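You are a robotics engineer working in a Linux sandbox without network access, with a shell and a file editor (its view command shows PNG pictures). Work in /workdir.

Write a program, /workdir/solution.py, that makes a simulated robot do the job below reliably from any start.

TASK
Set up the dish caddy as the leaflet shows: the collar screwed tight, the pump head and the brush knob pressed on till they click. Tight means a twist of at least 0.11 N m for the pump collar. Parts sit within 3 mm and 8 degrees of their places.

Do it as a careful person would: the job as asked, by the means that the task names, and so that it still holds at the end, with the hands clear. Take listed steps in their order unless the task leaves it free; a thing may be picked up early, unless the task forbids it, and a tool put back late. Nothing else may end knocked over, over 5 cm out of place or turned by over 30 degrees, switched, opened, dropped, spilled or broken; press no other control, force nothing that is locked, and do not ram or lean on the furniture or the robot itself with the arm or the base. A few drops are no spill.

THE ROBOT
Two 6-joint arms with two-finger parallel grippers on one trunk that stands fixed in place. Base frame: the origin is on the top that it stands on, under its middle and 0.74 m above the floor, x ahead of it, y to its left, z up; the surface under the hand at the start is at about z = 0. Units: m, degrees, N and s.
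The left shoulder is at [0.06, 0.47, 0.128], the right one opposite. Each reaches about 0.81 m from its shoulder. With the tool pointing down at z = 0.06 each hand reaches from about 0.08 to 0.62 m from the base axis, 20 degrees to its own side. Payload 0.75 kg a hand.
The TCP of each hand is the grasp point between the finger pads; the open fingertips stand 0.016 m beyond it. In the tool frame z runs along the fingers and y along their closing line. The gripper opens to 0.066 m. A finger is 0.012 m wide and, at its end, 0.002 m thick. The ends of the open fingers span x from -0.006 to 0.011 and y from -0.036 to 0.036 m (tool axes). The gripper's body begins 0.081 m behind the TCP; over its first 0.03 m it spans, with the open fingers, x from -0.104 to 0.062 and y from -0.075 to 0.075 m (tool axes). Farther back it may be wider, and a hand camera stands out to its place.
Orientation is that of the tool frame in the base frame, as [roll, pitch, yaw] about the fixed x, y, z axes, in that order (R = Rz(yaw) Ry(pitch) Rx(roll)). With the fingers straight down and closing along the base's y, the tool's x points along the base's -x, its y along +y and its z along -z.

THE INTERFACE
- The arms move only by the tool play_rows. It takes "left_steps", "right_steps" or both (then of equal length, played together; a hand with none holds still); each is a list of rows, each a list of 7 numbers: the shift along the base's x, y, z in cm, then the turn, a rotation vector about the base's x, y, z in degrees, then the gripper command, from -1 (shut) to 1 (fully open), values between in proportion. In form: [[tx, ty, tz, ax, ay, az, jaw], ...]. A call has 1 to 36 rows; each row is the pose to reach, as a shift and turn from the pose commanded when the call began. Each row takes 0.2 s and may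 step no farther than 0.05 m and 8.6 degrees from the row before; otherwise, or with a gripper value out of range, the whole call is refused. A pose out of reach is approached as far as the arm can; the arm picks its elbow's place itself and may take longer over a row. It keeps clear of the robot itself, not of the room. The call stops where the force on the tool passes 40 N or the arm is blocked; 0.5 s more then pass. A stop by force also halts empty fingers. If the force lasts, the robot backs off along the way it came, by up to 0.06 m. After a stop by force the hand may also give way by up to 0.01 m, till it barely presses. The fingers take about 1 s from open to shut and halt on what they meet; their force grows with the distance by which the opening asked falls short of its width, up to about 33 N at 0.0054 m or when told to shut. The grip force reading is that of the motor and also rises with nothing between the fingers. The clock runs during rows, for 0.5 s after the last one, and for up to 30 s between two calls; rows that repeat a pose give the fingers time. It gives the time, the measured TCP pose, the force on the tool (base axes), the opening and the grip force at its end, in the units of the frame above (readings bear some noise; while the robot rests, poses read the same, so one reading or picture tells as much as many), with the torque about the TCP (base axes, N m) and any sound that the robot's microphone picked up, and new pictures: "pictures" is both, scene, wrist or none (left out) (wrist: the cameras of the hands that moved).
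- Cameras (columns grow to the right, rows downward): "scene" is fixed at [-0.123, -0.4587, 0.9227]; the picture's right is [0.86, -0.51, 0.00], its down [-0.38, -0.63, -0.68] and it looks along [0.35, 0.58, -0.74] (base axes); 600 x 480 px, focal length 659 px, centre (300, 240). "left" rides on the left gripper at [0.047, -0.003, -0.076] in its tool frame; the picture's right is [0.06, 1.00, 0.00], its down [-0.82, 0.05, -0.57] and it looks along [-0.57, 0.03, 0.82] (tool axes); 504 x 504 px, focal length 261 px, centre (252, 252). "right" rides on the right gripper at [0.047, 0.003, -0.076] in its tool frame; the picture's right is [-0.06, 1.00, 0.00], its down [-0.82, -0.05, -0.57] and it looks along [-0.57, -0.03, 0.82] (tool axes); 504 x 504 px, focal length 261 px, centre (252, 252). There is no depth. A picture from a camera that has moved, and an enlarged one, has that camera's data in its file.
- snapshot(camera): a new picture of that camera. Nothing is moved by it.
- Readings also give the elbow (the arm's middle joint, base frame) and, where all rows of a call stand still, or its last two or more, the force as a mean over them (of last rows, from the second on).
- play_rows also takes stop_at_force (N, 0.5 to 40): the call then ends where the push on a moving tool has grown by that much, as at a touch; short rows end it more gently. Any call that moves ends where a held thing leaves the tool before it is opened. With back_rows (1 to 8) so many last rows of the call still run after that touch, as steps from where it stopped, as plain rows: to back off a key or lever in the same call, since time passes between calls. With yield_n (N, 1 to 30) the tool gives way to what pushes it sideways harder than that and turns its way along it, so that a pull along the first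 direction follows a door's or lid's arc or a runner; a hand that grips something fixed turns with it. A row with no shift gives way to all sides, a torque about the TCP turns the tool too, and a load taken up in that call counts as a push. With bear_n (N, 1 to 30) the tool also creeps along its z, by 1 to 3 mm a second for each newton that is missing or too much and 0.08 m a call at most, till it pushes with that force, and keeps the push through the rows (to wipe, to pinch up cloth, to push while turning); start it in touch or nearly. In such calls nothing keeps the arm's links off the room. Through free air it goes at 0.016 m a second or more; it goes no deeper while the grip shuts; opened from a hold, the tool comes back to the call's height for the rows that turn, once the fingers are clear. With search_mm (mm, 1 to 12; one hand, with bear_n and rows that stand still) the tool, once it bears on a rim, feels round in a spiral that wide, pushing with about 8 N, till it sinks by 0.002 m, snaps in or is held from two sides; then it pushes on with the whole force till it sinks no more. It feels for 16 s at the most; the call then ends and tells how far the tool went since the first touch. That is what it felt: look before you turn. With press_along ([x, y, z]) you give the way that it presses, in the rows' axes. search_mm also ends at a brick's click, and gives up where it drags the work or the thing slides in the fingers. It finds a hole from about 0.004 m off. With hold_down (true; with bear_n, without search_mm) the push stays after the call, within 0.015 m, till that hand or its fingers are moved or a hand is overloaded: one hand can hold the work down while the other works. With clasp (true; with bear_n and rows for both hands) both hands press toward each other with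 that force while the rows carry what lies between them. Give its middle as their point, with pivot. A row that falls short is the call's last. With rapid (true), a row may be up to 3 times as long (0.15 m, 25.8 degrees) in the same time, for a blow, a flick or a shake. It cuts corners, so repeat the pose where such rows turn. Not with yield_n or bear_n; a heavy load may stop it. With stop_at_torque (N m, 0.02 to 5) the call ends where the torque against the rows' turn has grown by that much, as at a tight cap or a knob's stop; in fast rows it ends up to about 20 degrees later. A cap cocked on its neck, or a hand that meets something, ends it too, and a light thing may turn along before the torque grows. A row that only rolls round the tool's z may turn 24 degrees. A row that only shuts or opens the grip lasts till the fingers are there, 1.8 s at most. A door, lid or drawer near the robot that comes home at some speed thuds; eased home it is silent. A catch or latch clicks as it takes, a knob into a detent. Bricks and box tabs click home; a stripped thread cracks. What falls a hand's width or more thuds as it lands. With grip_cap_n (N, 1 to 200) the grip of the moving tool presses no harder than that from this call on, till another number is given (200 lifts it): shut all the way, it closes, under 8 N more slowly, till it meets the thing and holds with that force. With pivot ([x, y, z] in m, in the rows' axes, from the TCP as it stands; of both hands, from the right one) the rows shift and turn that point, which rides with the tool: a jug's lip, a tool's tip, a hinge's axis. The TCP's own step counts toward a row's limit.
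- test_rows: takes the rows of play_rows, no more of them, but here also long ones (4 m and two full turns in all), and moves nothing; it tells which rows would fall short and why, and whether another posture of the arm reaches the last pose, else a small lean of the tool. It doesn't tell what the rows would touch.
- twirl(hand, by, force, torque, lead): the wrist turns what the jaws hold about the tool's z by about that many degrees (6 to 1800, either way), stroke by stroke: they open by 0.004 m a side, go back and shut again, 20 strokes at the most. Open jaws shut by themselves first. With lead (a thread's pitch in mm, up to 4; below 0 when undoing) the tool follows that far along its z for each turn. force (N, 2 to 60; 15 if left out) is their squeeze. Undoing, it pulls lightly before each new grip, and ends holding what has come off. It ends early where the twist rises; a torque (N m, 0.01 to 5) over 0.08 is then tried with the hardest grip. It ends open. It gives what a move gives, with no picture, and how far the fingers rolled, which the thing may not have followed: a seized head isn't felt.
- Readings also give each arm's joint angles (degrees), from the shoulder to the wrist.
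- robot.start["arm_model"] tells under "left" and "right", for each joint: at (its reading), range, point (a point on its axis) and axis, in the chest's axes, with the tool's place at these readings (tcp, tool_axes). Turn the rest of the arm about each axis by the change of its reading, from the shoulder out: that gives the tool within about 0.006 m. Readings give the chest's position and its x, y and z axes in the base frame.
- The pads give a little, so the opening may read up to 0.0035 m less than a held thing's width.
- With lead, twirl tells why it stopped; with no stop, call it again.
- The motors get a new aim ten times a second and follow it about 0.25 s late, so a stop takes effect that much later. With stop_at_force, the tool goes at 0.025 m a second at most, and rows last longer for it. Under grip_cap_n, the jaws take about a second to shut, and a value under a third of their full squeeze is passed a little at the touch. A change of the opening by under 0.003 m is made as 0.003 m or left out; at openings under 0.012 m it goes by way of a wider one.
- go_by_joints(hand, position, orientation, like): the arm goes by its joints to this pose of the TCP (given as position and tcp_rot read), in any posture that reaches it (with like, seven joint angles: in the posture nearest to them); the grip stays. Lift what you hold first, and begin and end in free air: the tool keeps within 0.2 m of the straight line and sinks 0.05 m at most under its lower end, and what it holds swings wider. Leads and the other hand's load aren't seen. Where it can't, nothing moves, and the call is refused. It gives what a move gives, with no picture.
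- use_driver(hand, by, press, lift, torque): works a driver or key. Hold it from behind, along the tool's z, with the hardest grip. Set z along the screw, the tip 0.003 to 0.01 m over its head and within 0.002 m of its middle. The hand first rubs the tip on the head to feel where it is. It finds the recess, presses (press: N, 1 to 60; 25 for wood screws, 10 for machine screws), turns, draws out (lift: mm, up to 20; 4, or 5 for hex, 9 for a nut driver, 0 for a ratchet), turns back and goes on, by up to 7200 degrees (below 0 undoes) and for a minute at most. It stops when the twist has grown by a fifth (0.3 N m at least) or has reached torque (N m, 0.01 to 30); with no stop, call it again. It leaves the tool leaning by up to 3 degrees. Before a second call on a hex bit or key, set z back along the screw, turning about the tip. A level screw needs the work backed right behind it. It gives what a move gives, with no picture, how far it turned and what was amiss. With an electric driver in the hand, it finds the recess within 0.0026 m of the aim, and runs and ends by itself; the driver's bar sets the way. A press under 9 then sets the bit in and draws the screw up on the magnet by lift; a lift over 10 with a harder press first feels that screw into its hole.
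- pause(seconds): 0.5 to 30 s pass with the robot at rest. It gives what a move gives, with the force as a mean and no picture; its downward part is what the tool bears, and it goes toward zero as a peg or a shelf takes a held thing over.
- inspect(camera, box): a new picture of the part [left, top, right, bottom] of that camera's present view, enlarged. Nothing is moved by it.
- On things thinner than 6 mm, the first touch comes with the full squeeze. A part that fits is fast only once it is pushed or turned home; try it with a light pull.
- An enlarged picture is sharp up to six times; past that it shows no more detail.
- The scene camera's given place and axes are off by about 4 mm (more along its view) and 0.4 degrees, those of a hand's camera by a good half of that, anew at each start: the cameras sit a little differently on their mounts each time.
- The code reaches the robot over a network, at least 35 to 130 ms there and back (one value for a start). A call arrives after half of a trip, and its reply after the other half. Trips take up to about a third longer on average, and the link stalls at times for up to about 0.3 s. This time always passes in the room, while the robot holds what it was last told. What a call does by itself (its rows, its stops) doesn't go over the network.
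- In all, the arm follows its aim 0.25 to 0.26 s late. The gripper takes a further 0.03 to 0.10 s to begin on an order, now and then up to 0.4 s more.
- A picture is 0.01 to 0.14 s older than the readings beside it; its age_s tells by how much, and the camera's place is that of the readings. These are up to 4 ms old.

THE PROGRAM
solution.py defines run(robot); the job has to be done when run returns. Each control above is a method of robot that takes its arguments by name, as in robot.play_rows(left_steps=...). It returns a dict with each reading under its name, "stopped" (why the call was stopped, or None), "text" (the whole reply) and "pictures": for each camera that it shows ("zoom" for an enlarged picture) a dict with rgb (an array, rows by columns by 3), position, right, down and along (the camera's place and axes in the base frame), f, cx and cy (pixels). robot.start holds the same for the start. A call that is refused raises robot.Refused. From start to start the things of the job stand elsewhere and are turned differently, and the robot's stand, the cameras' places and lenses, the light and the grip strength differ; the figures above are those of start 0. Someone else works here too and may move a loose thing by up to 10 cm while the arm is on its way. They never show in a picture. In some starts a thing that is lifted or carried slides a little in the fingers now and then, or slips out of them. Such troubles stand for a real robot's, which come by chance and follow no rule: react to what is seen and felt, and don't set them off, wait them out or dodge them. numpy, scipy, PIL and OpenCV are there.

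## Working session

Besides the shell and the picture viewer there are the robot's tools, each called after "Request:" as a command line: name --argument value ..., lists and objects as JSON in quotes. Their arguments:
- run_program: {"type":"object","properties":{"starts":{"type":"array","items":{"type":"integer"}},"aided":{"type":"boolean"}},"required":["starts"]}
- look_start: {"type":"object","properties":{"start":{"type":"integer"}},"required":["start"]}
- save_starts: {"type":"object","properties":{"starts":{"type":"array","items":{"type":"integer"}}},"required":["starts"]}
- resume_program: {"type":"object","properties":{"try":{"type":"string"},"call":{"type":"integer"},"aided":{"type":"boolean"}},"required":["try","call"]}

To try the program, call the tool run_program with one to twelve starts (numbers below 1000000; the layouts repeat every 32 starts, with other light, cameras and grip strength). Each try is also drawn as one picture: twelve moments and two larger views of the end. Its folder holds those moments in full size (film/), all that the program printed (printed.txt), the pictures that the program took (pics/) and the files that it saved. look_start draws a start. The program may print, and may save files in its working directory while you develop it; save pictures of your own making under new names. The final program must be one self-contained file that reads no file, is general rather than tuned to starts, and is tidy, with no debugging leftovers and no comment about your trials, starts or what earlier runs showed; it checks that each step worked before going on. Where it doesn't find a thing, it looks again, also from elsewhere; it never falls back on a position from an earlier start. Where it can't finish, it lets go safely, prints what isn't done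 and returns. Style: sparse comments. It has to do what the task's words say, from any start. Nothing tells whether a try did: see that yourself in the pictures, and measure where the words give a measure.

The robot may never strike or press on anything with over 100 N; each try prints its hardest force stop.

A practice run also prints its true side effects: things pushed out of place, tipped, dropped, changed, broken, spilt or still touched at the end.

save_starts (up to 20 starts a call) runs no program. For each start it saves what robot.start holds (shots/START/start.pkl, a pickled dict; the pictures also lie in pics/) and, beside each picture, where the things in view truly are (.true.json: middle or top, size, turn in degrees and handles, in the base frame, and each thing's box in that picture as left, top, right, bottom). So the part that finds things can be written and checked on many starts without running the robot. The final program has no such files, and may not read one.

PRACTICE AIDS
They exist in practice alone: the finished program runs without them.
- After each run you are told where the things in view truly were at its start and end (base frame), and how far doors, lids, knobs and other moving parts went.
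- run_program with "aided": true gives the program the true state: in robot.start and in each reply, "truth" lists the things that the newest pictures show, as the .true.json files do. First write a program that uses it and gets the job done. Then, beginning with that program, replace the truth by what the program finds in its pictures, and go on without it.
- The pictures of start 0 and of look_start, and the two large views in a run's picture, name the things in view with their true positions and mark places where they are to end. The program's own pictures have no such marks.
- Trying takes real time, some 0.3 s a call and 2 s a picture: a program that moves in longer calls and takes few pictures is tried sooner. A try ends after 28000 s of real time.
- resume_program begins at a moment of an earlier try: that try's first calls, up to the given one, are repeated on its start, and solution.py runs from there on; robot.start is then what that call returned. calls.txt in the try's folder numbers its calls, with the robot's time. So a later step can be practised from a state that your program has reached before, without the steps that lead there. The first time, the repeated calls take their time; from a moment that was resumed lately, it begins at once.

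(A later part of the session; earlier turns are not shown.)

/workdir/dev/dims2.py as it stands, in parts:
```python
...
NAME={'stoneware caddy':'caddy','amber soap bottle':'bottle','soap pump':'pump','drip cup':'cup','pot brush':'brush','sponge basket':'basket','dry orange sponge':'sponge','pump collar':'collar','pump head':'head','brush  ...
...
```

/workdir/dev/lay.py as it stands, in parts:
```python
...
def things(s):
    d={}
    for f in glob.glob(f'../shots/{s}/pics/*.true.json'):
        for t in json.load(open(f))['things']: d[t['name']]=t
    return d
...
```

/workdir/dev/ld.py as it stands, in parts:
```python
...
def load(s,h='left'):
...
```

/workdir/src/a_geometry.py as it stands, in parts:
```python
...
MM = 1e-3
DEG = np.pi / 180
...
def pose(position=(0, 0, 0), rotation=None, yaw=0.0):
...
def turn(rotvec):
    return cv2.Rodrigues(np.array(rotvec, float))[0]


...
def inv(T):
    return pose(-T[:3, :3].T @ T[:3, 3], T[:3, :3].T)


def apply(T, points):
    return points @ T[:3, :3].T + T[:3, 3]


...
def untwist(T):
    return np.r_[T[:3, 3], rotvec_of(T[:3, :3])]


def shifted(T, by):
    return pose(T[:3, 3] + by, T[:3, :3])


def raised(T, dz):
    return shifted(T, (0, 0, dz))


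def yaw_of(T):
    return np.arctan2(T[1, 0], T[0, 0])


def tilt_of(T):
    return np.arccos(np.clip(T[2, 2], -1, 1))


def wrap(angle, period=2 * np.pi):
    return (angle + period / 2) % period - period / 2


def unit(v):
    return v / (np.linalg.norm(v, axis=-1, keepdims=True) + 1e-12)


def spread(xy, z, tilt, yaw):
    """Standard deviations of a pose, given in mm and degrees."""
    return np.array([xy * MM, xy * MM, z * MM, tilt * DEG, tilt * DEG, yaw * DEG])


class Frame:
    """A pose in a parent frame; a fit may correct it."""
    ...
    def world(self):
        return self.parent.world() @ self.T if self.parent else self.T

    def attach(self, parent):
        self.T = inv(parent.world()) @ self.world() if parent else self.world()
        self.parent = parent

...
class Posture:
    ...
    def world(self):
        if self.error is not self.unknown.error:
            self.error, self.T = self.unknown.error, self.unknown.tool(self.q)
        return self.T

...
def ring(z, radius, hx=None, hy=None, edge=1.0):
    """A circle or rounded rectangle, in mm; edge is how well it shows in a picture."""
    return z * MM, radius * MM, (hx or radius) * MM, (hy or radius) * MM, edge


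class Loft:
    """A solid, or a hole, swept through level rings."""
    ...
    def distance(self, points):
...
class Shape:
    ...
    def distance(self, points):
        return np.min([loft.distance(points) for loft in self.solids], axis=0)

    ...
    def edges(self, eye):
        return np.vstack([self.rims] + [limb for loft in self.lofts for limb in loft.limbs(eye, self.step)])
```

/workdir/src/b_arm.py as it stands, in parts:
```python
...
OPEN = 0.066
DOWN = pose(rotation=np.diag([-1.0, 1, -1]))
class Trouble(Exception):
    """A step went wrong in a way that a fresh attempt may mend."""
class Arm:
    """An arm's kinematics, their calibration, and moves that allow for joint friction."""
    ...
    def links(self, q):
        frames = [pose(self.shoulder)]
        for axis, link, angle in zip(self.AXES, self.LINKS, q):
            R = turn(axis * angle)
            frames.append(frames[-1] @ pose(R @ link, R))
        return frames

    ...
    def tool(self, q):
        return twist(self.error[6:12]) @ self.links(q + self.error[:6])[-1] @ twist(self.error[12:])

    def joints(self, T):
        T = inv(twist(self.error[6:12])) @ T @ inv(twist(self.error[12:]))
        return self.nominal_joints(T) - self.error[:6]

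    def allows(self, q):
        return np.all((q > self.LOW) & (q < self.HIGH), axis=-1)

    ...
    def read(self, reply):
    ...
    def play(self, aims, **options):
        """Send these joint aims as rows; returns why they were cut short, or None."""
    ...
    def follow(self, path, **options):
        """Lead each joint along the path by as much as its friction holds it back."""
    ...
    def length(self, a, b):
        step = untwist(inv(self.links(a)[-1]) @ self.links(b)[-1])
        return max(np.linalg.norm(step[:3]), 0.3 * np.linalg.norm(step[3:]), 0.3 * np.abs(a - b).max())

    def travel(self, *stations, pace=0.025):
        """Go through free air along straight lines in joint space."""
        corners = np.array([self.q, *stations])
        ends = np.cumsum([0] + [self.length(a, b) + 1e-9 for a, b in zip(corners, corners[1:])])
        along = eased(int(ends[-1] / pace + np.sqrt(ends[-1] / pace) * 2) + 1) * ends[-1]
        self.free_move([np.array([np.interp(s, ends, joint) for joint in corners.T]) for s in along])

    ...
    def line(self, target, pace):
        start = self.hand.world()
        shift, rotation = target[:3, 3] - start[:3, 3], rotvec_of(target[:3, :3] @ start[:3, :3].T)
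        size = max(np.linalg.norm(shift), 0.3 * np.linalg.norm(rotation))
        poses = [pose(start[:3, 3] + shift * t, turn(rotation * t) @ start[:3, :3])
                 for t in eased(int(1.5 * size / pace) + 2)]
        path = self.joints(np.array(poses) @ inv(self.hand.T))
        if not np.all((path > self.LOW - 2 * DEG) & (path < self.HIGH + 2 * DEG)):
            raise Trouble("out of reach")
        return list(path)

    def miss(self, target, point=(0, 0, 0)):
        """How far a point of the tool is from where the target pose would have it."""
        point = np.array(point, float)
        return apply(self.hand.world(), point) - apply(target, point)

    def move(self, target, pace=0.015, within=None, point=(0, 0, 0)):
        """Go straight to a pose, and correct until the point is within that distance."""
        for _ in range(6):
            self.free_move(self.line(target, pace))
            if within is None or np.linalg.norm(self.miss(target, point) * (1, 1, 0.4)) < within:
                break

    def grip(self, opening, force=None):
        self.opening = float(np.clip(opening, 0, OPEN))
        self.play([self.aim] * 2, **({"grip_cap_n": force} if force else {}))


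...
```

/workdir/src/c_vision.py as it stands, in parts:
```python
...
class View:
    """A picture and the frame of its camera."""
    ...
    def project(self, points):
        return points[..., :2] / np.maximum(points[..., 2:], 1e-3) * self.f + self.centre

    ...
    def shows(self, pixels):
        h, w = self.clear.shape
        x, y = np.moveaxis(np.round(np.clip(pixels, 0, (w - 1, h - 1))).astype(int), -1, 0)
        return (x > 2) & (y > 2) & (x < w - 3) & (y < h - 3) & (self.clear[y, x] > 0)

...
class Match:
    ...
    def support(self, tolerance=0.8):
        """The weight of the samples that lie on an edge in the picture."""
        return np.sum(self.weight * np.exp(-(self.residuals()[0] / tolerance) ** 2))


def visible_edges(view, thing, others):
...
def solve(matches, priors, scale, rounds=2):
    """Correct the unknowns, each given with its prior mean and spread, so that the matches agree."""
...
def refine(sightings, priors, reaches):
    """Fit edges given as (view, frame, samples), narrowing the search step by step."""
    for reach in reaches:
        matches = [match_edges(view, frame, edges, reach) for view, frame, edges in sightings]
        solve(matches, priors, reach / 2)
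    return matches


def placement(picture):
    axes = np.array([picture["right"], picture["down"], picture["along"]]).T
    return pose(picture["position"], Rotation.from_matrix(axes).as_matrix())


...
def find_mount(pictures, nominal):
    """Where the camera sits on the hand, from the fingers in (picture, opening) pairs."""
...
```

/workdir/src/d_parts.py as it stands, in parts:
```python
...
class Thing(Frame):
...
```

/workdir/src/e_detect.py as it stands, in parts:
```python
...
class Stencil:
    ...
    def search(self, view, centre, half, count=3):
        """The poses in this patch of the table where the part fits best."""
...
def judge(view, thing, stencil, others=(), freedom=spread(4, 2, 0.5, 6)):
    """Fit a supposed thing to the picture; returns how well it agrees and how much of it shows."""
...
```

```bash
cd /workdir; cat > src/f_plan.py <<'E'
from e_detect import *  #dev
from b_arm import *  #dev


# ---------------------------------------------------------------- planning

BODY = np.array([[[-32, -75, -105], [30, 75, -72]], [[-112, -22, -135], [-60, 22, -85]],
                 [[-60, -22, -135], [-30, 22, -98]], [[30, -12, -95], [62, 12, -70]],
                 [[-32, -32, -240], [32, 32, -100]]]) * MM
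FINGER = np.array([[-72, -22, 24, 26], [-45, -28, 28, 26], [-15, -16, 17, 15.5], [16.5, -3, 9.5, 2.2]]) * MM
PAD = np.array([2.0, 0, 11.5]) * MM


def box_distance(*beyond):
    beyond = np.stack(beyond)
    return np.linalg.norm(np.maximum(beyond, 0), axis=0) + np.minimum(beyond.max(axis=0), 0)


def gripper_distance(points, opening, fingers=True):
    x, y, z = points[..., 0], np.abs(points[..., 1]), points[..., 2]
    distances = [box_distance(np.maximum(a[0] - x, x - b[0]), y - b[1], np.maximum(a[2] - z, z - b[2]))
                 for a, b in BODY]
    if fingers:
        back, front, thick = (np.interp(z, FINGER[:, 0], FINGER[:, k]) for k in (1, 2, 3))
        y = y - opening / 2
        distances.append(box_distance(np.maximum(back - x, x - front), np.maximum(-y, y - thick),
                                      np.maximum(FINGER[0, 0] - z, z - FINGER[-1, 0])))
    return np.min(distances, axis=0)


def gripper_corners(opening):
    corners = [corner for box in BODY for corner in itertools.product(*box.T)]
    return np.array(corners + [(x, side * (opening / 2 + thick), z) for z, back, front, thick in FINGER
                               for x in (back, front) for side in (1, -1)])


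def carry(poses, points):
    return points @ np.swapaxes(poses[:, :3, :3], 1, 2) + poses[:, None, :3, 3]


def clearance(poses, opening, obstacles, held=None):
    """The gap around the gripper, and what it holds, at each of these tool poses."""
    corners = gripper_corners(opening)
    if held:
        corners = np.vstack([corners, apply(held.T, held.shape.skin)])
    corners, back = carry(poses, corners), np.linalg.inv(poses)
    gap = corners[..., 2].min(axis=1) + TABLE_ALLOWANCE
    for thing in obstacles:
        T = thing.world()
        if np.linalg.norm(poses[:, :2, 3] - T[:2, 3], axis=1).min() < 0.22 + thing.shape.radius:
            skin = carry(back, apply(T, thing.shape.skin))
            gap = np.min([gap, thing.shape.distance(apply(inv(T), corners)).min(axis=1),
                          gripper_distance(skin, opening).min(axis=1)], axis=0)
            if held:
                gap = np.minimum(gap, held.shape.distance(apply(inv(held.T), skin)).min(axis=1))
    return gap


TABLE_ALLOWANCE = 0.0


def fixture(position, *lofts):
    frame = Frame(pose(position))
    frame.shape = Shape(*lofts, step=5)
    return frame


def robot_fixtures(arms):
    trunk = fixture((0, 0, 0), Loft(ring(0, 52), ring(45, 52), ring(60, 35), ring(200, 20), ring(450, 20)))
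    base = Loft(ring(0, 100), ring(22, 100), ring(24, 58), ring(170, 58))
    return [trunk] + [fixture((*arm.shoulder[:2], 0), base) for arm in arms]


def grasp_pose(tip, yaw, lean, pad=PAD):
    """The tool in a part's frame, with the fingertips at that height on its axis."""
    height = tip + FINGER[-1, 0] - pad[2] + 4 * MM * abs(np.sin(lean))
    return pose((0, 0, height), yaw=yaw) @ pose(rotation=turn((0, -lean, 0))) @ DOWN @ pose(-pad)


def lowest(arm, T):
    points = gripper_corners(arm.opening)
    if arm.held:
        points = np.vstack([points, apply(arm.held.T, arm.held.shape.skin)])
    return apply(T, points)[:, 2].min()


def lifted(arm, T, level):
    """Joints for this pose raised to a level, drawn in or leant where the arm is too short."""
    T = raised(T, max(level - lowest(arm, T), 0))
    out = unit((T[:3, 3] - arm.shoulder) * (1, 1, 0))
    for inward, lean in sorted(itertools.product(np.arange(0, 0.2, 0.01), np.arange(0, 31, 5) * DEG),
                               key=lambda option: option[0] + 0.15 * option[1]):
        q = arm.joints(pose(T[:3, 3] - out * inward, turn(np.cross(out, (0, 0, lean))) @ T[:3, :3]))
        if arm.allows(q):
            return q
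    return None


def route(arm, target, obstacles, floor):
    """Stations in joint space on the lowest clear way to the target."""
    goal, best = arm.joints(target), (-np.inf, None)
    if not arm.allows(goal):
        raise Trouble("out of reach")
    for level in np.arange(floor, 0.33, 0.02):
        rise, fall = lifted(arm, arm.tool(arm.q), level), lifted(arm, target, level)
        if rise is None or fall is None:
            continue
        shares = np.linspace(0, 1, int(arm.length(rise, fall) / 0.015) + 2)
        poses = np.array([arm.tool(rise + (fall - rise) * share) for share in shares])
        gap = clearance(poses, arm.opening, obstacles, arm.held).min()
        if gap > best[0]:
            best = gap, (rise, fall, goal)
        if gap > 0.02:
            break
    if best[0] < 0.003:
        raise Trouble("no clear way")
    return best[1]


def posture_costs(arm, poses, rises, opening, obstacles):
    """How poor each tool pose is for work, given the heights above it that the tool passes."""
    cost = np.zeros(len(poses))
    for rise in rises:
        stage = poses.copy()
        stage[:, 2, 3] += rise
        q = arm.joints(stage)
        room = np.minimum(q - arm.LOW, arm.HIGH - q).min(axis=1)
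        fine = arm.allows(q) & (room > 2 * DEG) & np.isfinite(cost)
        gap = np.full(len(poses), -1.0)
        if fine.any():
            gap[fine] = clearance(stage[fine], opening, obstacles)
        worst = 3 * np.exp(-np.nan_to_num(room) / (8 * DEG)) + 6 * np.exp(-gap.clip(0) / 0.008)
        cost = np.where(fine & (gap > 0), np.maximum(cost, worst), np.inf)
    return cost + 0.15 * np.abs(np.nan_to_num(q[:, 5]))
E
python3 - <<'E'
s=open('/workdir/src/f_plan.py').read()
s=s.replace("    gap = corners[..., 2].min(axis=1) + TABLE_ALLOWANCE\n","    gap = np.full(len(poses), 1.0)\n").replace("TABLE_ALLOWANCE = 0.0\n\n\n","")
s=s.replace("                gap = np.minimum(gap, held.shape.distance(apply(inv(held.T), skin)).min(axis=1))\n    return gap","                gap = np.minimum(gap, held.shape.distance(apply(inv(held.T), skin)).min(axis=1))\n    return np.minimum(gap, 8 * corners[..., 2].min(axis=1))")
open('/workdir/src/f_plan.py','w').write(s)
E
cd dev; cat > cov.py <<'E'
from ld import *
from lay import things
from f_plan import *
st,A,V,nom=load(0)
v=V[3];A.error=np.zeros(18)
P=np.array([t['centre'] for s in range(32) for n,t in things(s).items() if n in NAME and 'caddy' not in n])
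print(P.min(0),P.max(0))
rng=np.random.default_rng(0);P=np.vstack([P+np.c_[rng.normal(0,.015,(len(P),2)),np.zeros(len(P))] for k in range(2)])
r=np.maximum(.022,P[:,2]*.6)[:,None]
C=np.stack([P+d*r+np.c_[0*r,0*r,z*P[:,2:]] for d in np.array([[1,0,0],[-1,0,0],[0,1,0],[0,-1,0]]) for z in(-1,1)],1)
cands=[];S=[]
for az in range(-110,21,10):
  for rr in np.arange(.15,.51,.04):
    for z in(.3,.36):
      for ln in(-30,-20,-10,0,10,20):
       for roll in(0,-90,90):
        a=az*DEG;T=pose(A.shoulder*(1,1,0)+(rr*np.cos(a),rr*np.sin(a),z),yaw=a)@pose(rotation=turn((0,-ln*DEG,0)))@DOWN@pose(yaw=roll*DEG)
        q=A.joints(T)
        if not A.allows(q) or q[4]>119*DEG or T[0,3]>.42 or np.hypot(*T[:2,3])<.16: continue
        cam=T@A.mount;u=v.project(apply(inv(cam),C));d=np.linalg.norm(P-cam[:3,3],axis=1)
        ok=(v.shows(u)&v.shows(u+8)&v.shows(u-8)).all(1)
        cands.append((az,round(rr,2),z,ln,roll));S.append(ok*np.clip((.62-d)/.2,0,1))
S=np.array(S);print(len(S))
for rolls in((0,),(0,-90,90)):
 al=np.array([c[4] in rolls for c in cands])
 for N in(5,6,7):
  best=None
  for rep in range(4):
    ch=list(rng.choice(np.flatnonzero(al),N))
    for it in range(4*N):
        k=it%N;m=np.prod(1-.8*S[ch[:k]+ch[k+1:]],0);c=((m*(1-.8*S))**2).mean(1)+~al;ch[k]=c.argmin()
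    if best is None or c.min()<best[0]: best=c.min(),list(ch)
  ch=best[1];print(N,round(best[0],3),(S[ch].max(0)<.3).mean().round(3),((S[ch]>.3).sum(0)>=2).mean().round(2),sorted(tuple(float(x) for x in cands[i]) for i in ch))
E
python3 cov.py
```

```text
[ 0.01 -0.11  0.01] [0.47 0.53 0.07]
1836
5 0.014 0.0 0.86 [(-80.0, 0.23, 0.3, -10.0, 0.0), (-60.0, 0.31, 0.3, -10.0, 0.0), (-60.0, 0.39, 0.3, 20.0, 0.0), (-40.0, 0.31, 0.36, 0.0, 0.0), (-20.0, 0.19, 0.36, 0.0, 0.0)]
6 0.006 0.0 0.94 [(-80.0, 0.35, 0.3, -10.0, 0.0), (-60.0, 0.39, 0.3, -10.0, 0.0), (-60.0, 0.43, 0.3, 10.0, 0.0), (-40.0, 0.15, 0.3, -10.0, 0.0), (-20.0, 0.19, 0.36, 0.0, 0.0), (-10.0, 0.15, 0.3, -10.0, 0.0)]
7 0.003 0.0 0.98 [(-80.0, 0.19, 0.3, -10.0, 0.0), (-60.0, 0.39, 0.3, 10.0, 0.0), (-60.0, 0.43, 0.3, 20.0, 0.0), (-50.0, 0.19, 0.3, -10.0, 0.0), (-50.0, 0.35, 0.3, -10.0, 0.0), (-20.0, 0.15, 0.3, -10.0, 0.0), (-20.0, 0.19, 0.36, 10.0, 0.0)]
5 0.014 0.0 0.82 [(-80.0, 0.23, 0.3, -10.0, 0.0), (-60.0, 0.31, 0.3, -10.0, 0.0), (-60.0, 0.39, 0.3, 20.0, 0.0), (-30.0, 0.19, 0.36, 0.0, 0.0), (-10.0, 0.35, 0.3, 0.0, 90.0)]
6 0.006 0.0 0.92 [(-90.0, 0.31, 0.3, 20.0, -90.0), (-70.0, 0.23, 0.3, -10.0, 0.0), (-60.0, 0.43, 0.3, 20.0, 0.0), (-50.0, 0.31, 0.3, -10.0, 0.0), (-20.0, 0.19, 0.36, 0.0, 0.0), (0.0, 0.31, 0.3, 10.0, 90.0)]
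7 0.003 0.0 0.98 [(-90.0, 0.15, 0.3, 10.0, -90.0), (-70.0, 0.19, 0.3, -10.0, 0.0), (-60.0, 0.31, 0.3, -10.0, 0.0), (-60.0, 0.39, 0.3, 10.0, 0.0), (-60.0, 0.43, 0.3, 20.0, 0.0), (-20.0, 0.19, 0.36, 0.0, 0.0), (0.0, 0.31, 0.3, 10.0, 90.0)]
```

```bash
cd /workdir; python3 - <<'E'
s=open('/workdir/src/f_plan.py').read()
i=s.index('def posture_costs')
s=s[:i]+'''def posture_costs(arm, stages, obstacles):
    """How poor each option is, given as stages of (tool poses, opening) that it passes through."""
    cost = np.zeros(len(stages[0][0]))
    for poses, opening in stages:
        q = arm.joints(poses)
        room = np.nan_to_num(np.minimum(q - arm.LOW, arm.HIGH - q).min(axis=1))
        fine = (room > 2 * DEG) & np.isfinite(cost)
        gap = np.zeros(len(poses))
        if fine.any():
            gap[fine] = clearance(poses[fine], opening, obstacles)
        worst = 3 * np.exp(-room.clip(0) / (8 * DEG)) + 6 * np.exp(-gap.clip(0) / 0.008)
        cost = np.where(gap > 0, np.maximum(cost, worst), np.inf)
    return cost + 0.15 * np.abs(np.nan_to_num(q[:, 5]))


def up(poses, height):
    return pose((0, 0, height)) @ poses


def back(poses, distance):
    return poses @ pose((0, 0, -distance))
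'''
s=s.replace("corners, back = carry(poses, corners), np.linalg.inv(poses)","corners, inverses = carry(poses, corners), np.linalg.inv(poses)").replace("skin = carry(back,","skin = carry(inverses,")
s=s.replace("T = raised(T, max(level - lowest(arm, T), 0))","T = up(T, max(level - lowest(arm, T), 0))")
open('/workdir/src/f_plan.py','w').write(s)
s=open('/workdir/src/a_geometry.py').read()
s=s.replace('''def raised(T, dz):
    return shifted(T, (0, 0, dz))


''','')
open('/workdir/src/a_geometry.py','w').write(s)
E
cat > src/g_scene.py <<'E'
from f_plan import *  #dev


# ------------------------------------------------------------------- scene

WORK_AREA = (0.24, 0.2), (0.3, 0.4)
SURVEY = ((-10, 0.16, 0.3, -10), (-20, 0.19, 0.36, 0), (-40, 0.16, 0.3, -10),
          (-60, 0.39, 0.3, -10), (-60, 0.43, 0.3, 10), (-80, 0.35, 0.3, -10))
HAND_PLAY = spread(0.8, 0.8, 0.2, 0.2)
ON_TABLE = spread(2, 0.3, 0.05, 2)
IN_HAND = spread(1.5, 1.5, 1.5, 1.5)
CONVINCING = 0.4


class Scene:
    """Where the things are, as far as the pictures have shown."""

    def __init__(self, robot):
        self.robot = robot
        self.left, self.right = self.arms = Arm(robot, "left"), Arm(robot, "right")
        self.fixtures = robot_fixtures(self.arms)
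        self.things = {}

    def obstacles(self, *but):
        return self.fixtures + [thing for thing in self.things.values() if thing not in but]

    def picture(self, arm):
        arm.play([arm.aim], pictures="wrist")
        return View(arm.reply["pictures"][arm.side], Frame(arm.mount, arm.hand), arm.width)

    def go(self, arm, target, floor=0.15):
        arm.hand.T = np.eye(4)
        arm.travel(*route(arm, target, self.obstacles(arm.held), floor))

    def station(self, arm, bearing, radius, height, lean, roll=0):
        """A tool pose by its bearing from the shoulder; the right arm's is mirrored."""
        above = pose(arm.shoulder * (1, 1, 0), yaw=bearing * DEG * np.sign(arm.shoulder[1]))
        return above @ pose((radius, 0, height), turn((0, -lean * DEG, 0))) @ DOWN @ pose(yaw=roll * DEG)

    def park(self, arm):
        self.go(arm, self.station(arm, 0, 0.27, 0.3, 0), 0.27)

    def measure_mount(self, arm):
        pictures = []
        for opening in (0.012, 0.035, OPEN):
            arm.grip(opening, pictures="wrist")
            pictures.append((arm.reply["pictures"][arm.side], arm.width))
        arm.mount = find_mount(pictures, inv(arm.links(arm.q)[-1]) @ placement(pictures[-1][0]))

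    def candidates(self, name, views, centre, half, stencil=None):
        """Supposed places of a thing with their marks, the best first."""
        stencil, found = stencil or STANDING[name], []
        others = [thing for thing in self.things.values() if thing.name != name]
        for view in views:
            for T in stencil.search(view, centre, half):
                thing = Thing(name, T)
                mark, seen = judge(view, thing, stencil, others)
                found.append((mark * min(1.0, 0.25 + seen), thing, view))
        return sorted(found, key=lambda entry: -entry[0])

    def sightings(self, view, things):
        pairs = [(thing, visible_edges(view, thing, self.things.values())) for thing in things]
        return [(view, thing, edges) for thing, edges in pairs if len(edges) > 8]

    def anchor(self, view):
        """Set a view's hand so that the caddy shows where it is known to be."""
        caddy, hand = self.things["caddy"], view.camera.parent
        for mark, seen, _ in self.candidates("caddy", [view], caddy.T[:2, 3], (0.06, 0.06)):
            if mark > 0.2 and abs(wrap(yaw_of(seen.T) - yaw_of(caddy.T))) < 20 * DEG:
                hand.T = inv(hand.parent.world()) @ caddy.T @ inv(seen.T) @ hand.world()
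                match, = refine(self.sightings(view, [caddy]), {hand: (hand.T, spread(10, 10, 3, 3))}, (6, 4, 3, 2))
                if match.support() > 0.55 * len(match.weight) > 50:
                    return match
        hand.T = np.eye(4)
        return None

    def priors(self, arm, views, things):
        priors = {arm: (np.zeros(18), arm.ERROR_SPREAD)}
        priors.update({view.camera.parent: (np.eye(4), HAND_PLAY / 2) for view in views})
        priors.update({thing: (pose((*thing.T[:2, 3], 0), yaw=yaw_of(thing.T)), spread(30, 0.01, 0.01, 10))
                       for thing in things})
        return priors

    def gauge(self, arm, views, free):
        """Calibrate the arm on the caddy, as seen in these views."""
        used, matches = [], []
        for view in views:
            match = self.anchor(view)
            if match:
                used.append(view)
                matches.append(match)
                solve(matches, self.priors(arm, used, free), 30, 2)
                solve(matches, self.priors(arm, used, free), 1.5, 2)
        return used

    def view_from(self, arm, target):
        self.go(arm, target, 0.2)
        return self.picture(arm)

    def survey(self):
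        arm = self.left
        self.park(self.right)
        self.go(arm, self.station(arm, *SURVEY[0]), 0.27)
        self.measure_mount(arm)
        views = [self.view_from(arm, self.station(arm, *place)) for place in SURVEY]
        mark, caddy, first = self.candidates("caddy", views, *WORK_AREA)[0]
        self.things["caddy"] = caddy
        caddy.T = pose((*caddy.T[:2, 3], 0), yaw=yaw_of(caddy.T))
        gauged = [first] + [view for view in views if view is not first]
        bearing = np.arctan2(*(caddy.T[:3, 3] - arm.shoulder)[1::-1])
        for roll, height in ((-120, 0.22), (100, 0.19)):
            gauged.append(self.view_from(arm, pose((*caddy.T[:2, 3], height), yaw=bearing) @ DOWN @ pose(yaw=roll * DEG)))
        self.gauge(arm, gauged, [caddy])
        self.identify([name for name in PARTS if name not in ("caddy", "pump")], gauged)
        loose = list(self.things.values())
        holder = self.things["holder"]
        self.things["pump"] = pump = Thing("pump", pose((0, 0, 8 * MM)), holder)
        priors = self.priors(arm, gauged, loose)
        priors[pump] = pump.T, spread(1, 0.2, 1.5, 1)
        sightings = [entry for view in gauged for entry in self.sightings(view, self.things.values())]
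        refine(sightings, priors, (5, 4, 3, 2, 2))

    def identify(self, names, views):
        """Give each name the place that most views agree on, and no place to two things."""
        ranked = []
        for name in names:
            found = self.candidates(name, views, *WORK_AREA)
            for mark, thing, _ in found[:5]:
                marks = [(mark, 1.0)]
                for view in views:
                    if np.linalg.norm(view.camera.world()[:3, 3] - thing.T[:3, 3]) < view.range:
                        marks.append(self.opinion(view, thing))
                marks, seen = np.array(marks).T
                ranked.append(((mark + marks @ seen / seen.sum()) / 2, thing))
        for mark, thing in sorted(ranked, key=lambda entry: -entry[0]):
            taken = any(other.shape.distance(apply(inv(other.world()), thing.T[:3, 3] + (0, 0, 0.01))) < 0.012
                        for other in self.things.values())
            if thing.name not in self.things and not taken and mark > 0.3:
                self.things[thing.name] = thing
                print("found", thing.name, round(mark, 2))  #dev

    def opinion(self, view, thing):
        trial = Thing(thing.name, thing.T)
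        mark, seen = judge(view, trial, STANDING[thing.name], self.things.values())
        if thing.name in ("holder", "brush"):
            pump, shown = judge(view, Thing("pump", up(trial.T, 8 * MM)), STANDING["pump"], [trial])
            if shown:
                mark += (pump - 0.3) * (0.6 if thing.name == "holder" else -0.6)
        return mark, seen

    def look(self, arm, loose=(), reaches=(6, 4, 3, 2)):
        """Take a picture and fit the hand and the things in view; loose gives extra freedom to some."""
        view = self.picture(arm)
        return view, self.fit(arm, view, dict(loose), reaches)

    def fit(self, arm, view, loose, reaches):
        near = [thing for thing in self.things.values()
                if np.linalg.norm(thing.world()[:2, 3] - arm.hand.world()[:2, 3]) < 0.16]
        sightings = self.sightings(view, near)
        priors = {arm.hand: (np.eye(4), HAND_PLAY)}
        for _, thing, _ in sightings:
            usual = IN_HAND if thing is arm.held else spread(0.2, 0.1, 0.2, 0.3) if thing.parent else ON_TABLE
            priors[thing] = thing.T, loose.get(thing, usual)
        refine(sightings, priors, reaches[:-1])
        sightings = self.sightings(view, near)
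        matches = refine(sightings, priors, reaches[-1:] * 2)
        marks = {thing: match.support() / edges[:, 6].sum() for match, (_, thing, edges) in zip(matches, sightings)}
        dev_look(self, arm, view, marks)  #dev
        return marks
E
cat > src/h_job.py <<'E'
from g_scene import *  #dev


# --------------------------------------------------------------------- job

class Step:
    """One step of the leaflet; lengths in mm.

    The part goes to seat (x, z) on its base and is engaged over the last depth.
    It is gripped across width with the fingertips at height tip, at one of yaws.
    """

    def __init__(self, name, base, seat, depth, tip, width, force, yaws=range(0, 360, 15), leans=36):
        self.name, self.base, self.seat = name, base, pose((seat[0] * MM, 0, seat[1] * MM))
        self.depth, self.tip, self.width, self.force = depth * MM, tip * MM, width * MM, force
        self.yaws, self.leans = np.array(yaws) * DEG, np.arange(-leans, leans + 1, 6) * DEG
        self.wide, self.ajar = min(self.width + 0.024, OPEN), self.width + 0.007
        self.hover = SHAPES[name].height - self.tip + 0.03


STEPS = (
    Step("bottle", "caddy", (-64, 10), 24, 58, 50, 33, (0, 90, 180, 270)),
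    Step("pump", "bottle", (0, 11.8), 91, 95, 12, 25, leans=24),
    Step("collar", "pump", (0, 79), 41, 3, 32.5, 20, leans=0),
    Step("head", "pump", (0, 110), 10, 3, 21, 33, (70, 90, 110, 250, 270, 290), leans=24),
    Step("cup", "caddy", (4, 20), 14, 17, 54, 15),
    Step("brush", "cup", (0, 3), 23, 26, 44, 20),
    Step("knob", "brush", (0, 36.5), 9, 7, 34, 33),
    Step("basket", "caddy", (68, 10), 24, 29, 38, 15, (90, 270)),
    Step("sponge", "basket", (0, 3), 43, 50, 28, 8, (90, 270)),
)


class Job(Scene):

    def seat(self, step):
        T = self.things[step.base].world() @ step.seat
        if step.name == "head":
            T = T @ pose(yaw=wrap(yaw_of(self.things["caddy"].world()) - yaw_of(T)))
        return T

    def plan(self, arm, step):
        """The best grasp, and the turn of the part on its seat that goes with it."""
        thing, seat = self.things[step.name], self.seat(step)
        pad = PAD * (step.name != "collar", 1, 1)
        grasps = np.array([grasp_pose(step.tip, yaw, lean, pad) for yaw in step.yaws for lean in step.leans])
        taking, giving = thing.world() @ grasps, seat @ grasps
        lift = 0.05 if step.name == "pump" else 0.02
        take = posture_costs(arm, [(taking, step.wide), (back(taking, step.hover / 2), step.wide),
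                                   (back(taking, step.hover), step.wide), (up(taking, lift), step.width)],
                             self.obstacles(thing))
        give = posture_costs(arm, [(giving, step.ajar), (back(giving, step.hover), step.ajar),
                                   (up(giving, step.depth + 0.02), step.width)], self.obstacles(thing))
        shape = len(step.yaws), len(step.leans)
        cost = take.reshape(shape)[:, None] + give.reshape(shape) + (step.leans / (24 * DEG)) ** 2
        turns = step.yaws[:, None] - step.yaws
        if thing.part.symmetry:
            cost[np.abs(wrap(turns, 2 * np.pi / thing.part.symmetry)) > DEG] = np.inf
        i, j, k = np.unravel_index(cost.argmin(), cost.shape)
        print("plan", step.name, np.round([cost.min(), step.yaws[i] / DEG, step.yaws[j] / DEG, step.leans[k] / DEG], 1))  #dev
        return cost.min(), grasps[i * shape[1] + k], -turns[i, j]

    def pick(self, arm, step):
        thing = self.things[step.name]
        cost, grasp, spin = self.plan(arm, step)
        if not np.isfinite(cost):
            raise Trouble("no grasp")
        arm.opening = step.wide
        self.go(arm, back(thing.world() @ grasp, step.hover))
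        view, marks = self.look(arm, reaches=(8, 6, 4, 3, 2))
        if marks.get(thing, 0) < CONVINCING:
            raise Trouble("not there")
        target = thing.world() @ grasp
        arm.move(back(target, step.hover - 0.02), within=MM)
        arm.move(target, within=0.8 * MM)
        dev_note("at grasp", arm.miss(target) / MM)  #dev
        arm.grip(0, grip_cap_n=step.force)
        arm.grip(0)
        dev_note("gripped", arm.width / MM, arm.reply[arm.side + "_grasp_force"])  #dev
        thing.attach(arm.hand)
        arm.held = thing
        self.look(arm, reaches=(8, 6, 4, 3, 2))
        dev_note("in hand", untwist(grasp @ thing.T) / spread(1, 1, 1, 1))  #dev
        arm.move(up(arm.hand.world(), 0.05 if step.name == "pump" else 0.02))
        return spin

    def lined_up(self, arm, step, height):
        """The tool pose that has the held part this far above its seat."""
        thing, seat = arm.held, self.seat(step)
        spin = yaw_of(inv(seat) @ thing.world())
        if thing.part.symmetry:
            spin -= wrap(spin, 2 * np.pi / thing.part.symmetry)
        return seat @ pose((0, 0, height), yaw=spin) @ inv(thing.T)

    def place(self, arm, step, spin):
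        thing, height = arm.held, step.depth + 0.008
        self.go(arm, self.seat(step) @ pose((0, 0, height + 0.008), yaw=spin) @ inv(thing.T), 0.03)
        for _ in range(3):
            self.look(arm)
            target, foot = self.lined_up(arm, step, height), thing.T[:3, 3]
            off = arm.miss(target, foot)
            arm.move(target, within=0.4 * MM, point=foot)
            dev_note("offer", off / MM, arm.miss(target, foot) / MM)  #dev
            if np.hypot(*off[:2]) < MM:
                break
        for height in [step.depth - 0.003, *np.arange(step.depth - 0.008, 0.003, -0.008), 0, -0.003, -0.006]:
            target = self.lined_up(arm, step, height)
            stopped = arm.follow(arm.line(target, 0.006))
            off = arm.miss(target, foot)
            dev_note("down", height / MM, off / MM, arm.reply[arm.side + "_mean force"], stopped, dev_sound(arm))  #dev
            if off[2] > 0.002 or stopped:
                break
        self.look(arm)
        dev_finish(self, arm, step)  #dev
        arm.follow([arm.q])
        thing.attach(self.things[step.base])
        arm.held = None
        arm.grip(step.ajar, grip_cap_n=200)
        arm.move(back(arm.hand.world(), step.hover))
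        self.look(arm, {thing: spread(1, 2, 1.5, 1.5)})
        dev_note("seated", step.name, untwist(inv(self.seat(step)) @ thing.world()) / spread(1, 1, 1, 1))  #dev


def run(robot):
    robot = dev_wrap(robot)  #dev
    job = Job(robot)
    job.survey()
    dev_survey(job)  #dev
    for step in STEPS:
        try:
            job.place(job.left, step, job.pick(job.left, step))
        except Trouble as trouble:
            print("TROUBLE", step.name, trouble)
            if job.left.held:
                break
    dev_save(job)  #dev
E
python3 - <<'E'
s=open('/workdir/src/b_arm.py').read()
s=s.replace('''    def grip(self, opening, force=None):
        self.opening = float(np.clip(opening, 0, OPEN))
        self.play([self.aim] * 2, **({"grip_cap_n": force} if force else {}))''','''    def grip(self, opening, **options):
        self.opening = min(opening, OPEN)
        self.play([self.aim] * 2, **options)''')
open('/workdir/src/b_arm.py','w').write(s)
E
cat > dev/hooks.py <<'E'
import pickle, time, traceback
np.set_printoptions(precision=1, suppress=True, linewidth=200)
DEV = dict(calls=[], looks=[], n=0)
TRUE_NAME = {'stoneware caddy':'caddy','amber soap bottle':'bottle','soap pump':'pump','drip cup':'cup','pot brush':'brush','sponge basket':'basket','dry orange sponge':'sponge','pump collar':'collar','pump head':'head','brush knob':'knob','wooden pump holder':'holder'}
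def dev_strip(r):
    r = dict(r)
    r['pictures'] = {k: {a: b for a, b in p.items() if a != 'rgb'} for k, p in r.get('pictures', {}).items()}
    return r
class DevRobot:
    def __init__(s, robot):
        s.r, s.start, s.Refused = robot, robot.start, robot.Refused
        DEV['calls'].append(('start', {}, dev_strip(robot.start)))
    def __getattr__(s, name):
        def call(**kw):
            DEV['n'] += 1
            r = getattr(s.r, name)(**kw)
            DEV['calls'].append((name, kw, dev_strip(r)))
            if r.get('stopped'): print(DEV['n'], 'STOPPED', r['stopped'][:200])
            for k in r:
                if 'sound' in k or 'heard' in k: print(DEV['n'], 'SOUND', k, r[k])
            return r
        return call
def dev_wrap(robot): return DevRobot(robot)
def dev_note(*a): print(DEV['n'], *[round(x, 1) if isinstance(x, float) else x for x in a if x is not None])
def dev_sound(arm): return None
def dev_truth(reply):
    out = {}
    for t in reply.get('truth', []):
        if t['name'] in TRUE_NAME: out[TRUE_NAME[t['name']]] = t
    return out
def dev_look(job, arm, view, marks):
    tr = dev_truth(arm.reply)
    DEV['looks'].append(dict(n=DEV['n'], side=arm.side, cam=view.camera.world(), mount=arm.mount, hand=arm.hand.world(), res=arm.hand.T, width=arm.width, held=arm.held and arm.held.name, things={n: t.world() for n, t in job.things.items()}, marks={t.name: m for t, m in marks.items()}, truth=tr, q=arm.q, error=arm.error))
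    o = ''
    if arm.held and arm.held.name in tr and 'caddy' in tr and job.things['caddy'] in marks and arm.held.name != 'head':
        h, c = arm.held, job.things['caddy']
        est = apply(h.world(), np.array([0, 0, tr[h.name]['size'][2] / 2])) - c.world()[:3, 3]
        o = f"held err {(est - tr[h.name]['centre'] + (*tr['caddy']['centre'][:2], 0)) / MM} tilt {tilt_of(h.world()) / DEG:.1f}/{tr[h.name]['tilt']}"
    print(DEV['n'], 'look', ' '.join(f'{t.name}:{m:.2f}' for t, m in marks.items()), untwist(arm.hand.T) / spread(1, 1, 1, 1), o)
def dev_survey(job):
    tr = dev_truth(job.robot.start)
    print('error', job.left.error / np.r_[[DEG] * 6, spread(1, 1, 1, 1), spread(1, 1, 1, 1)], 'cpu', round(time.process_time()))
    print(' '.join(f"{n}{(t.world()[:2, 3] - tr[n]['centre'][:2]) / MM}" for n, t in job.things.items() if n in tr))
def dev_save(job):
    print('cpu', round(time.process_time()), 'calls', DEV['n'], 'time', job.left.reply['time_s'])
    pickle.dump(DEV, open('log.pkl', 'wb'))
def dev_finish(job, arm, step):
    pass
E
cat > build.py <<'E'
import sys,glob,re
dev='final' not in sys.argv
out=''
for f in sorted(glob.glob('/workdir/src/*.py')):
    for l in open(f):
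        if l.rstrip().endswith('#dev'):
            if dev and not re.match(r'from \w+ import \*',l): out+=l
        else: out+=l
if dev:
    out+='\n\n'+open('/workdir/dev/hooks.py').read()
    for f in sys.argv[1:]: out+='\n\n'+open(f).read()
    out+='''

_run = run
def run(robot):
    try: _run(robot)
    except Exception:
        traceback.print_exc(); print(traceback.format_exc()[-900:]); pickle.dump(DEV, open('log.pkl', 'wb'))
'''
open('/workdir/solution.py','w').write(re.sub(r'\n{4,}','\n\n\n',out))
E
python3 build.py && python3 -c "import solution"
```

```text
(no output)
```

Request:
run_program --starts '[2]' --aided true

```text
start 2: the program ran to its end; ended at 125 s after 45 calls; force stops 0; side effects: caddy bottle is still touched; picture: runs/007_start2/film.png
truly, at the start (base frame, m): stoneware caddy middle [0.377, 0.212, 0.017], turned -77.0 degrees; amber soap bottle middle [0.256, 0.088, 0.052], turned -86.0 degrees; soap pump middle [0.345, 0.384, 0.068], turned -107.0 degrees; drip cup middle [0.125, 0.257, 0.013], turned -50.0 degrees; pot brush middle [0.321, -0.021, 0.023], turned 126.0 degrees; sponge basket middle [0.177, 0.139, 0.023], turned -29.0 degrees; dry orange sponge middle [0.413, 0.041, 0.036], turned 137.0 degrees; pump collar middle [0.373, 0.499, 0.008], turned -93.0 degrees; pump head middle [0.275, 0.179, 0.009], turned 168.0 degrees; brush knob middle [0.34, 0.067, 0.014], turned 47.0 degrees; bean hopper middle [0.265, -0.115, 0.017], turned -90.0 degrees; knurled grind nut middle [0.35, -0.12, 0.005], turned -90.0 degrees; burr shaft middle [0.415, -0.13, 0.052], turned -90.0 degrees; mill case middle [0.365, -0.24, 0.037], turned -90.0 degrees; grounds drawer middle [0.245, -0.242, 0.018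], turned 0.0 degrees; wooden pump holder middle [0.345, 0.384, 0.023], turned -107.0 degrees
truly, at the end (base frame, m): stoneware caddy middle [0.377, 0.212, 0.017], turned -77.0 degrees; amber soap bottle middle [0.363, 0.274, 0.085], turned -77.0 degrees; soap pump middle [0.345, 0.384, 0.068], turned -107.0 degrees; drip cup middle [0.125, 0.257, 0.013], turned -50.0 degrees; pot brush middle [0.321, -0.021, 0.023], turned 126.0 degrees; sponge basket middle [0.177, 0.139, 0.023], turned -29.0 degrees; dry orange sponge middle [0.413, 0.041, 0.036], turned 137.0 degrees; pump collar middle [0.373, 0.499, 0.008], turned -93.0 degrees; pump head middle [0.275, 0.179, 0.009], turned 168.0 degrees; brush knob middle [0.34, 0.067, 0.014], turned 47.0 degrees; wooden pump holder middle [0.345, 0.384, 0.023], turned -107.0 degrees; dish caddy leaflet middle [0.566, 0.299, 0.133], turned -90.0 degrees; mill crank middle [0.255, -0.377, 0.019], turned -90.0 degrees; shaft bridge middle [0.325, -0.37, 0.008], turned -90.0 degrees; burr ring middle [0.405, -0.365, 0.012], turned -90.0 degrees; mill case middle [0.365, -0.24, 0.037], turned -90.0 degrees
found holder 0.79
found head 0.78
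found collar 0.76
found cup 0.72
found knob 0.71
found basket 0.61
found brush 0.61
found sponge 0.6
found bottle 0.52
error [ 0.2  0.1  0.6  1.8  0.2 -1.2 -0.1 -0.2  2.   0.1 -0.2  0.  -0.3  0.1 -0.2  0.1 -0.1 -0. ] cpu 27
caddy[-0.6  5.7] holder[-2.8  5.5] head[-2.3 -8.2] collar[-4.8  6. ] cup[-0.8  2.6] knob[1.2 5. ] basket[0.4 3.3] brush[1.9 4.3] sponge[1.8 5.3] bottle[1.6 4.1] pump[-2.8  5. ]
plan bottle [  0.3 270.    0.    0. ]
25 look head:0.72 knob:0.88 basket:0.84 brush:0.77 bottle:0.77 [-0.2  0.4 -0.3  0.2  0.2 -0. ] 
29 at grasp [-0.5  0.1 -0.1]
31 gripped 49.0 32.9
32 look knob:0.81 basket:0.85 brush:0.78 bottle:0.69 [-0.3  0.1  0.9  0.2  0.1  0. ] 
32 in hand [ 0.6  0.4  0.8 -0.2 -0.2  0.1]
35 look caddy:0.66 bottle:0.66 [-0.1  0.1  0.1  0.   0.  -0. ] held err [-0.2 -0.1 -0.3] tilt 0.3/0
37 offer [ 2.6  2.1 11.2] [ 0.2 -0.3  0.2]
38 look caddy:0.79 bottle:0.68 [-0.  -0.   0.2 -0.   0.   0. ] held err [-0.9 -0.2 -0.6] tilt 0.1/0
44 offer [-0.  -0.3 -0.1] [ 0.  -0.4 -0.5]
Traceback (most recent call last):
  File "solution.py", line 1248, in run
    try: _run(robot)
         ~~~~^^^^^^^
  File "solution.py", line 1188, in run
    job.place(job.left, step, job.pick(job.left, step))
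    ~~~~~~~~~^^^^^^^^^^^^^^^^^^^^^^^^^^^^^^^^^^^^^^^^^^
  File "solution.py", line 1167, in place
    dev_note("down", height / MM, off / MM, arm.reply[arm.side + "_mean force"], stopped, dev_sound(arm))  #dev
                                            ~~~~~~~~~^^^^^^^^^^^^^^^^^^^^^^^^^^
KeyError: 'left_mean force'
Traceback (most recent call last):
  File "solution.py", line 1248, in run
    try: _run(robot)
         ~~~~^^^^^^^
  File "solution.py", line 1188, in run
    job.place(job.left, step, job.pick(job.left, step))
    ~~~~~~~~~^^^^^^^^^^^^^^^^^^^^^^^^^^^^^^^^^^^^^^^^^^
  File "solution.py", line 1167, in place
    dev_note("down", height / MM, off / MM, arm.reply[arm.side + "_mean force"], stopped, dev_sound(arm))  #dev
                                            ~~~~~~~~~^^^^^^^^^^^^^^^^^^^^^^^^^^
KeyError: 'left_mean force'
```

```bash
cd /workdir; sed -i 's/arm.reply\[arm.side + "_mean force"\], stopped, dev_sound(arm))/np.array(arm.reply[arm.side + "_force"]), stopped)/' src/h_job.py
python3 - <<'E'
s=open('/workdir/dev/hooks.py').read()
s=s.replace("DEV = dict(","""import builtins
def print(*a):
    with open('dev.txt', 'a') as f: builtins.print(*a, file=f)
DEV = dict(""",1)
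open('/workdir/dev/hooks.py','w').write(s)
s=open('/workdir/build.py').read()
s=s.replace("traceback.print_exc(); print(traceback.format_exc()[-900:])","builtins.print('CRASH'); print(traceback.format_exc()[-700:])")
open('/workdir/build.py','w').write(s)
E
python3 build.py
```

```text
(no output)
```

Request:
run_program --starts '[2]' --aided true

```text
start 2: the program ran to its end; ended at 618 s after 354 calls; force stops 0; side effects: none; picture: runs/008_start2/film.png
truly, at the start (base frame, m): stoneware caddy middle [0.377, 0.212, 0.017], turned -77.0 degrees; amber soap bottle middle [0.256, 0.088, 0.052], turned -86.0 degrees; soap pump middle [0.345, 0.384, 0.068], turned -107.0 degrees; drip cup middle [0.125, 0.257, 0.013], turned -50.0 degrees; pot brush middle [0.321, -0.021, 0.023], turned 126.0 degrees; sponge basket middle [0.177, 0.139, 0.023], turned -29.0 degrees; dry orange sponge middle [0.413, 0.041, 0.036], turned 137.0 degrees; pump collar middle [0.373, 0.499, 0.008], turned -93.0 degrees; pump head middle [0.275, 0.179, 0.009], turned 168.0 degrees; brush knob middle [0.34, 0.067, 0.014], turned 47.0 degrees; bean hopper middle [0.265, -0.115, 0.017], turned -90.0 degrees; knurled grind nut middle [0.35, -0.12, 0.005], turned -90.0 degrees; burr shaft middle [0.415, -0.13, 0.052], turned -90.0 degrees; mill case middle [0.365, -0.24, 0.037], turned -90.0 degrees; grounds drawer middle [0.245, -0.242, 0.018], turned 0.0 degrees; wooden pump holder middle [0.345, 0.384, 0.023], turned -107.0 degrees
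truly, at the end (base frame, m): stoneware caddy middle [0.377, 0.212, 0.017], turned -77.0 degrees; amber soap bottle middle [0.362, 0.274, 0.058], turned -77.0 degrees; soap pump middle [0.363, 0.273, 0.079], turned -126.0 degrees; drip cup middle [0.378, 0.208, 0.033], turned -22.0 degrees; pot brush middle [0.378, 0.208, 0.046], turned -131.0 degrees; sponge basket middle [0.393, 0.146, 0.029], turned 104.0 degrees; dry orange sponge middle [0.393, 0.146, 0.045], turned -76.0 degrees; pump collar middle [0.362, 0.274, 0.113], turned -127.0 degrees; pump head middle [0.194, 0.382, 0.009], turned -118.0 degrees; brush knob middle [0.378, 0.208, 0.074], turned 168.0 degrees; dish caddy leaflet middle [0.566, 0.299, 0.133], turned -90.0 degrees; wooden pump holder middle [0.346, 0.384, 0.023], turned -107.0 degrees; mill crank middle [0.255, -0.377, 0.019], turned -90.0 degrees; burr shaft middle [0.415, -0.13, 0.052], turned -90.0 degrees; knurled grind nut middle [0.35, -0.12, 0.005], turned -90.0 degrees; shaft bridge middle [0.325, -0.37, 0.008], turned -90.0 degrees
```

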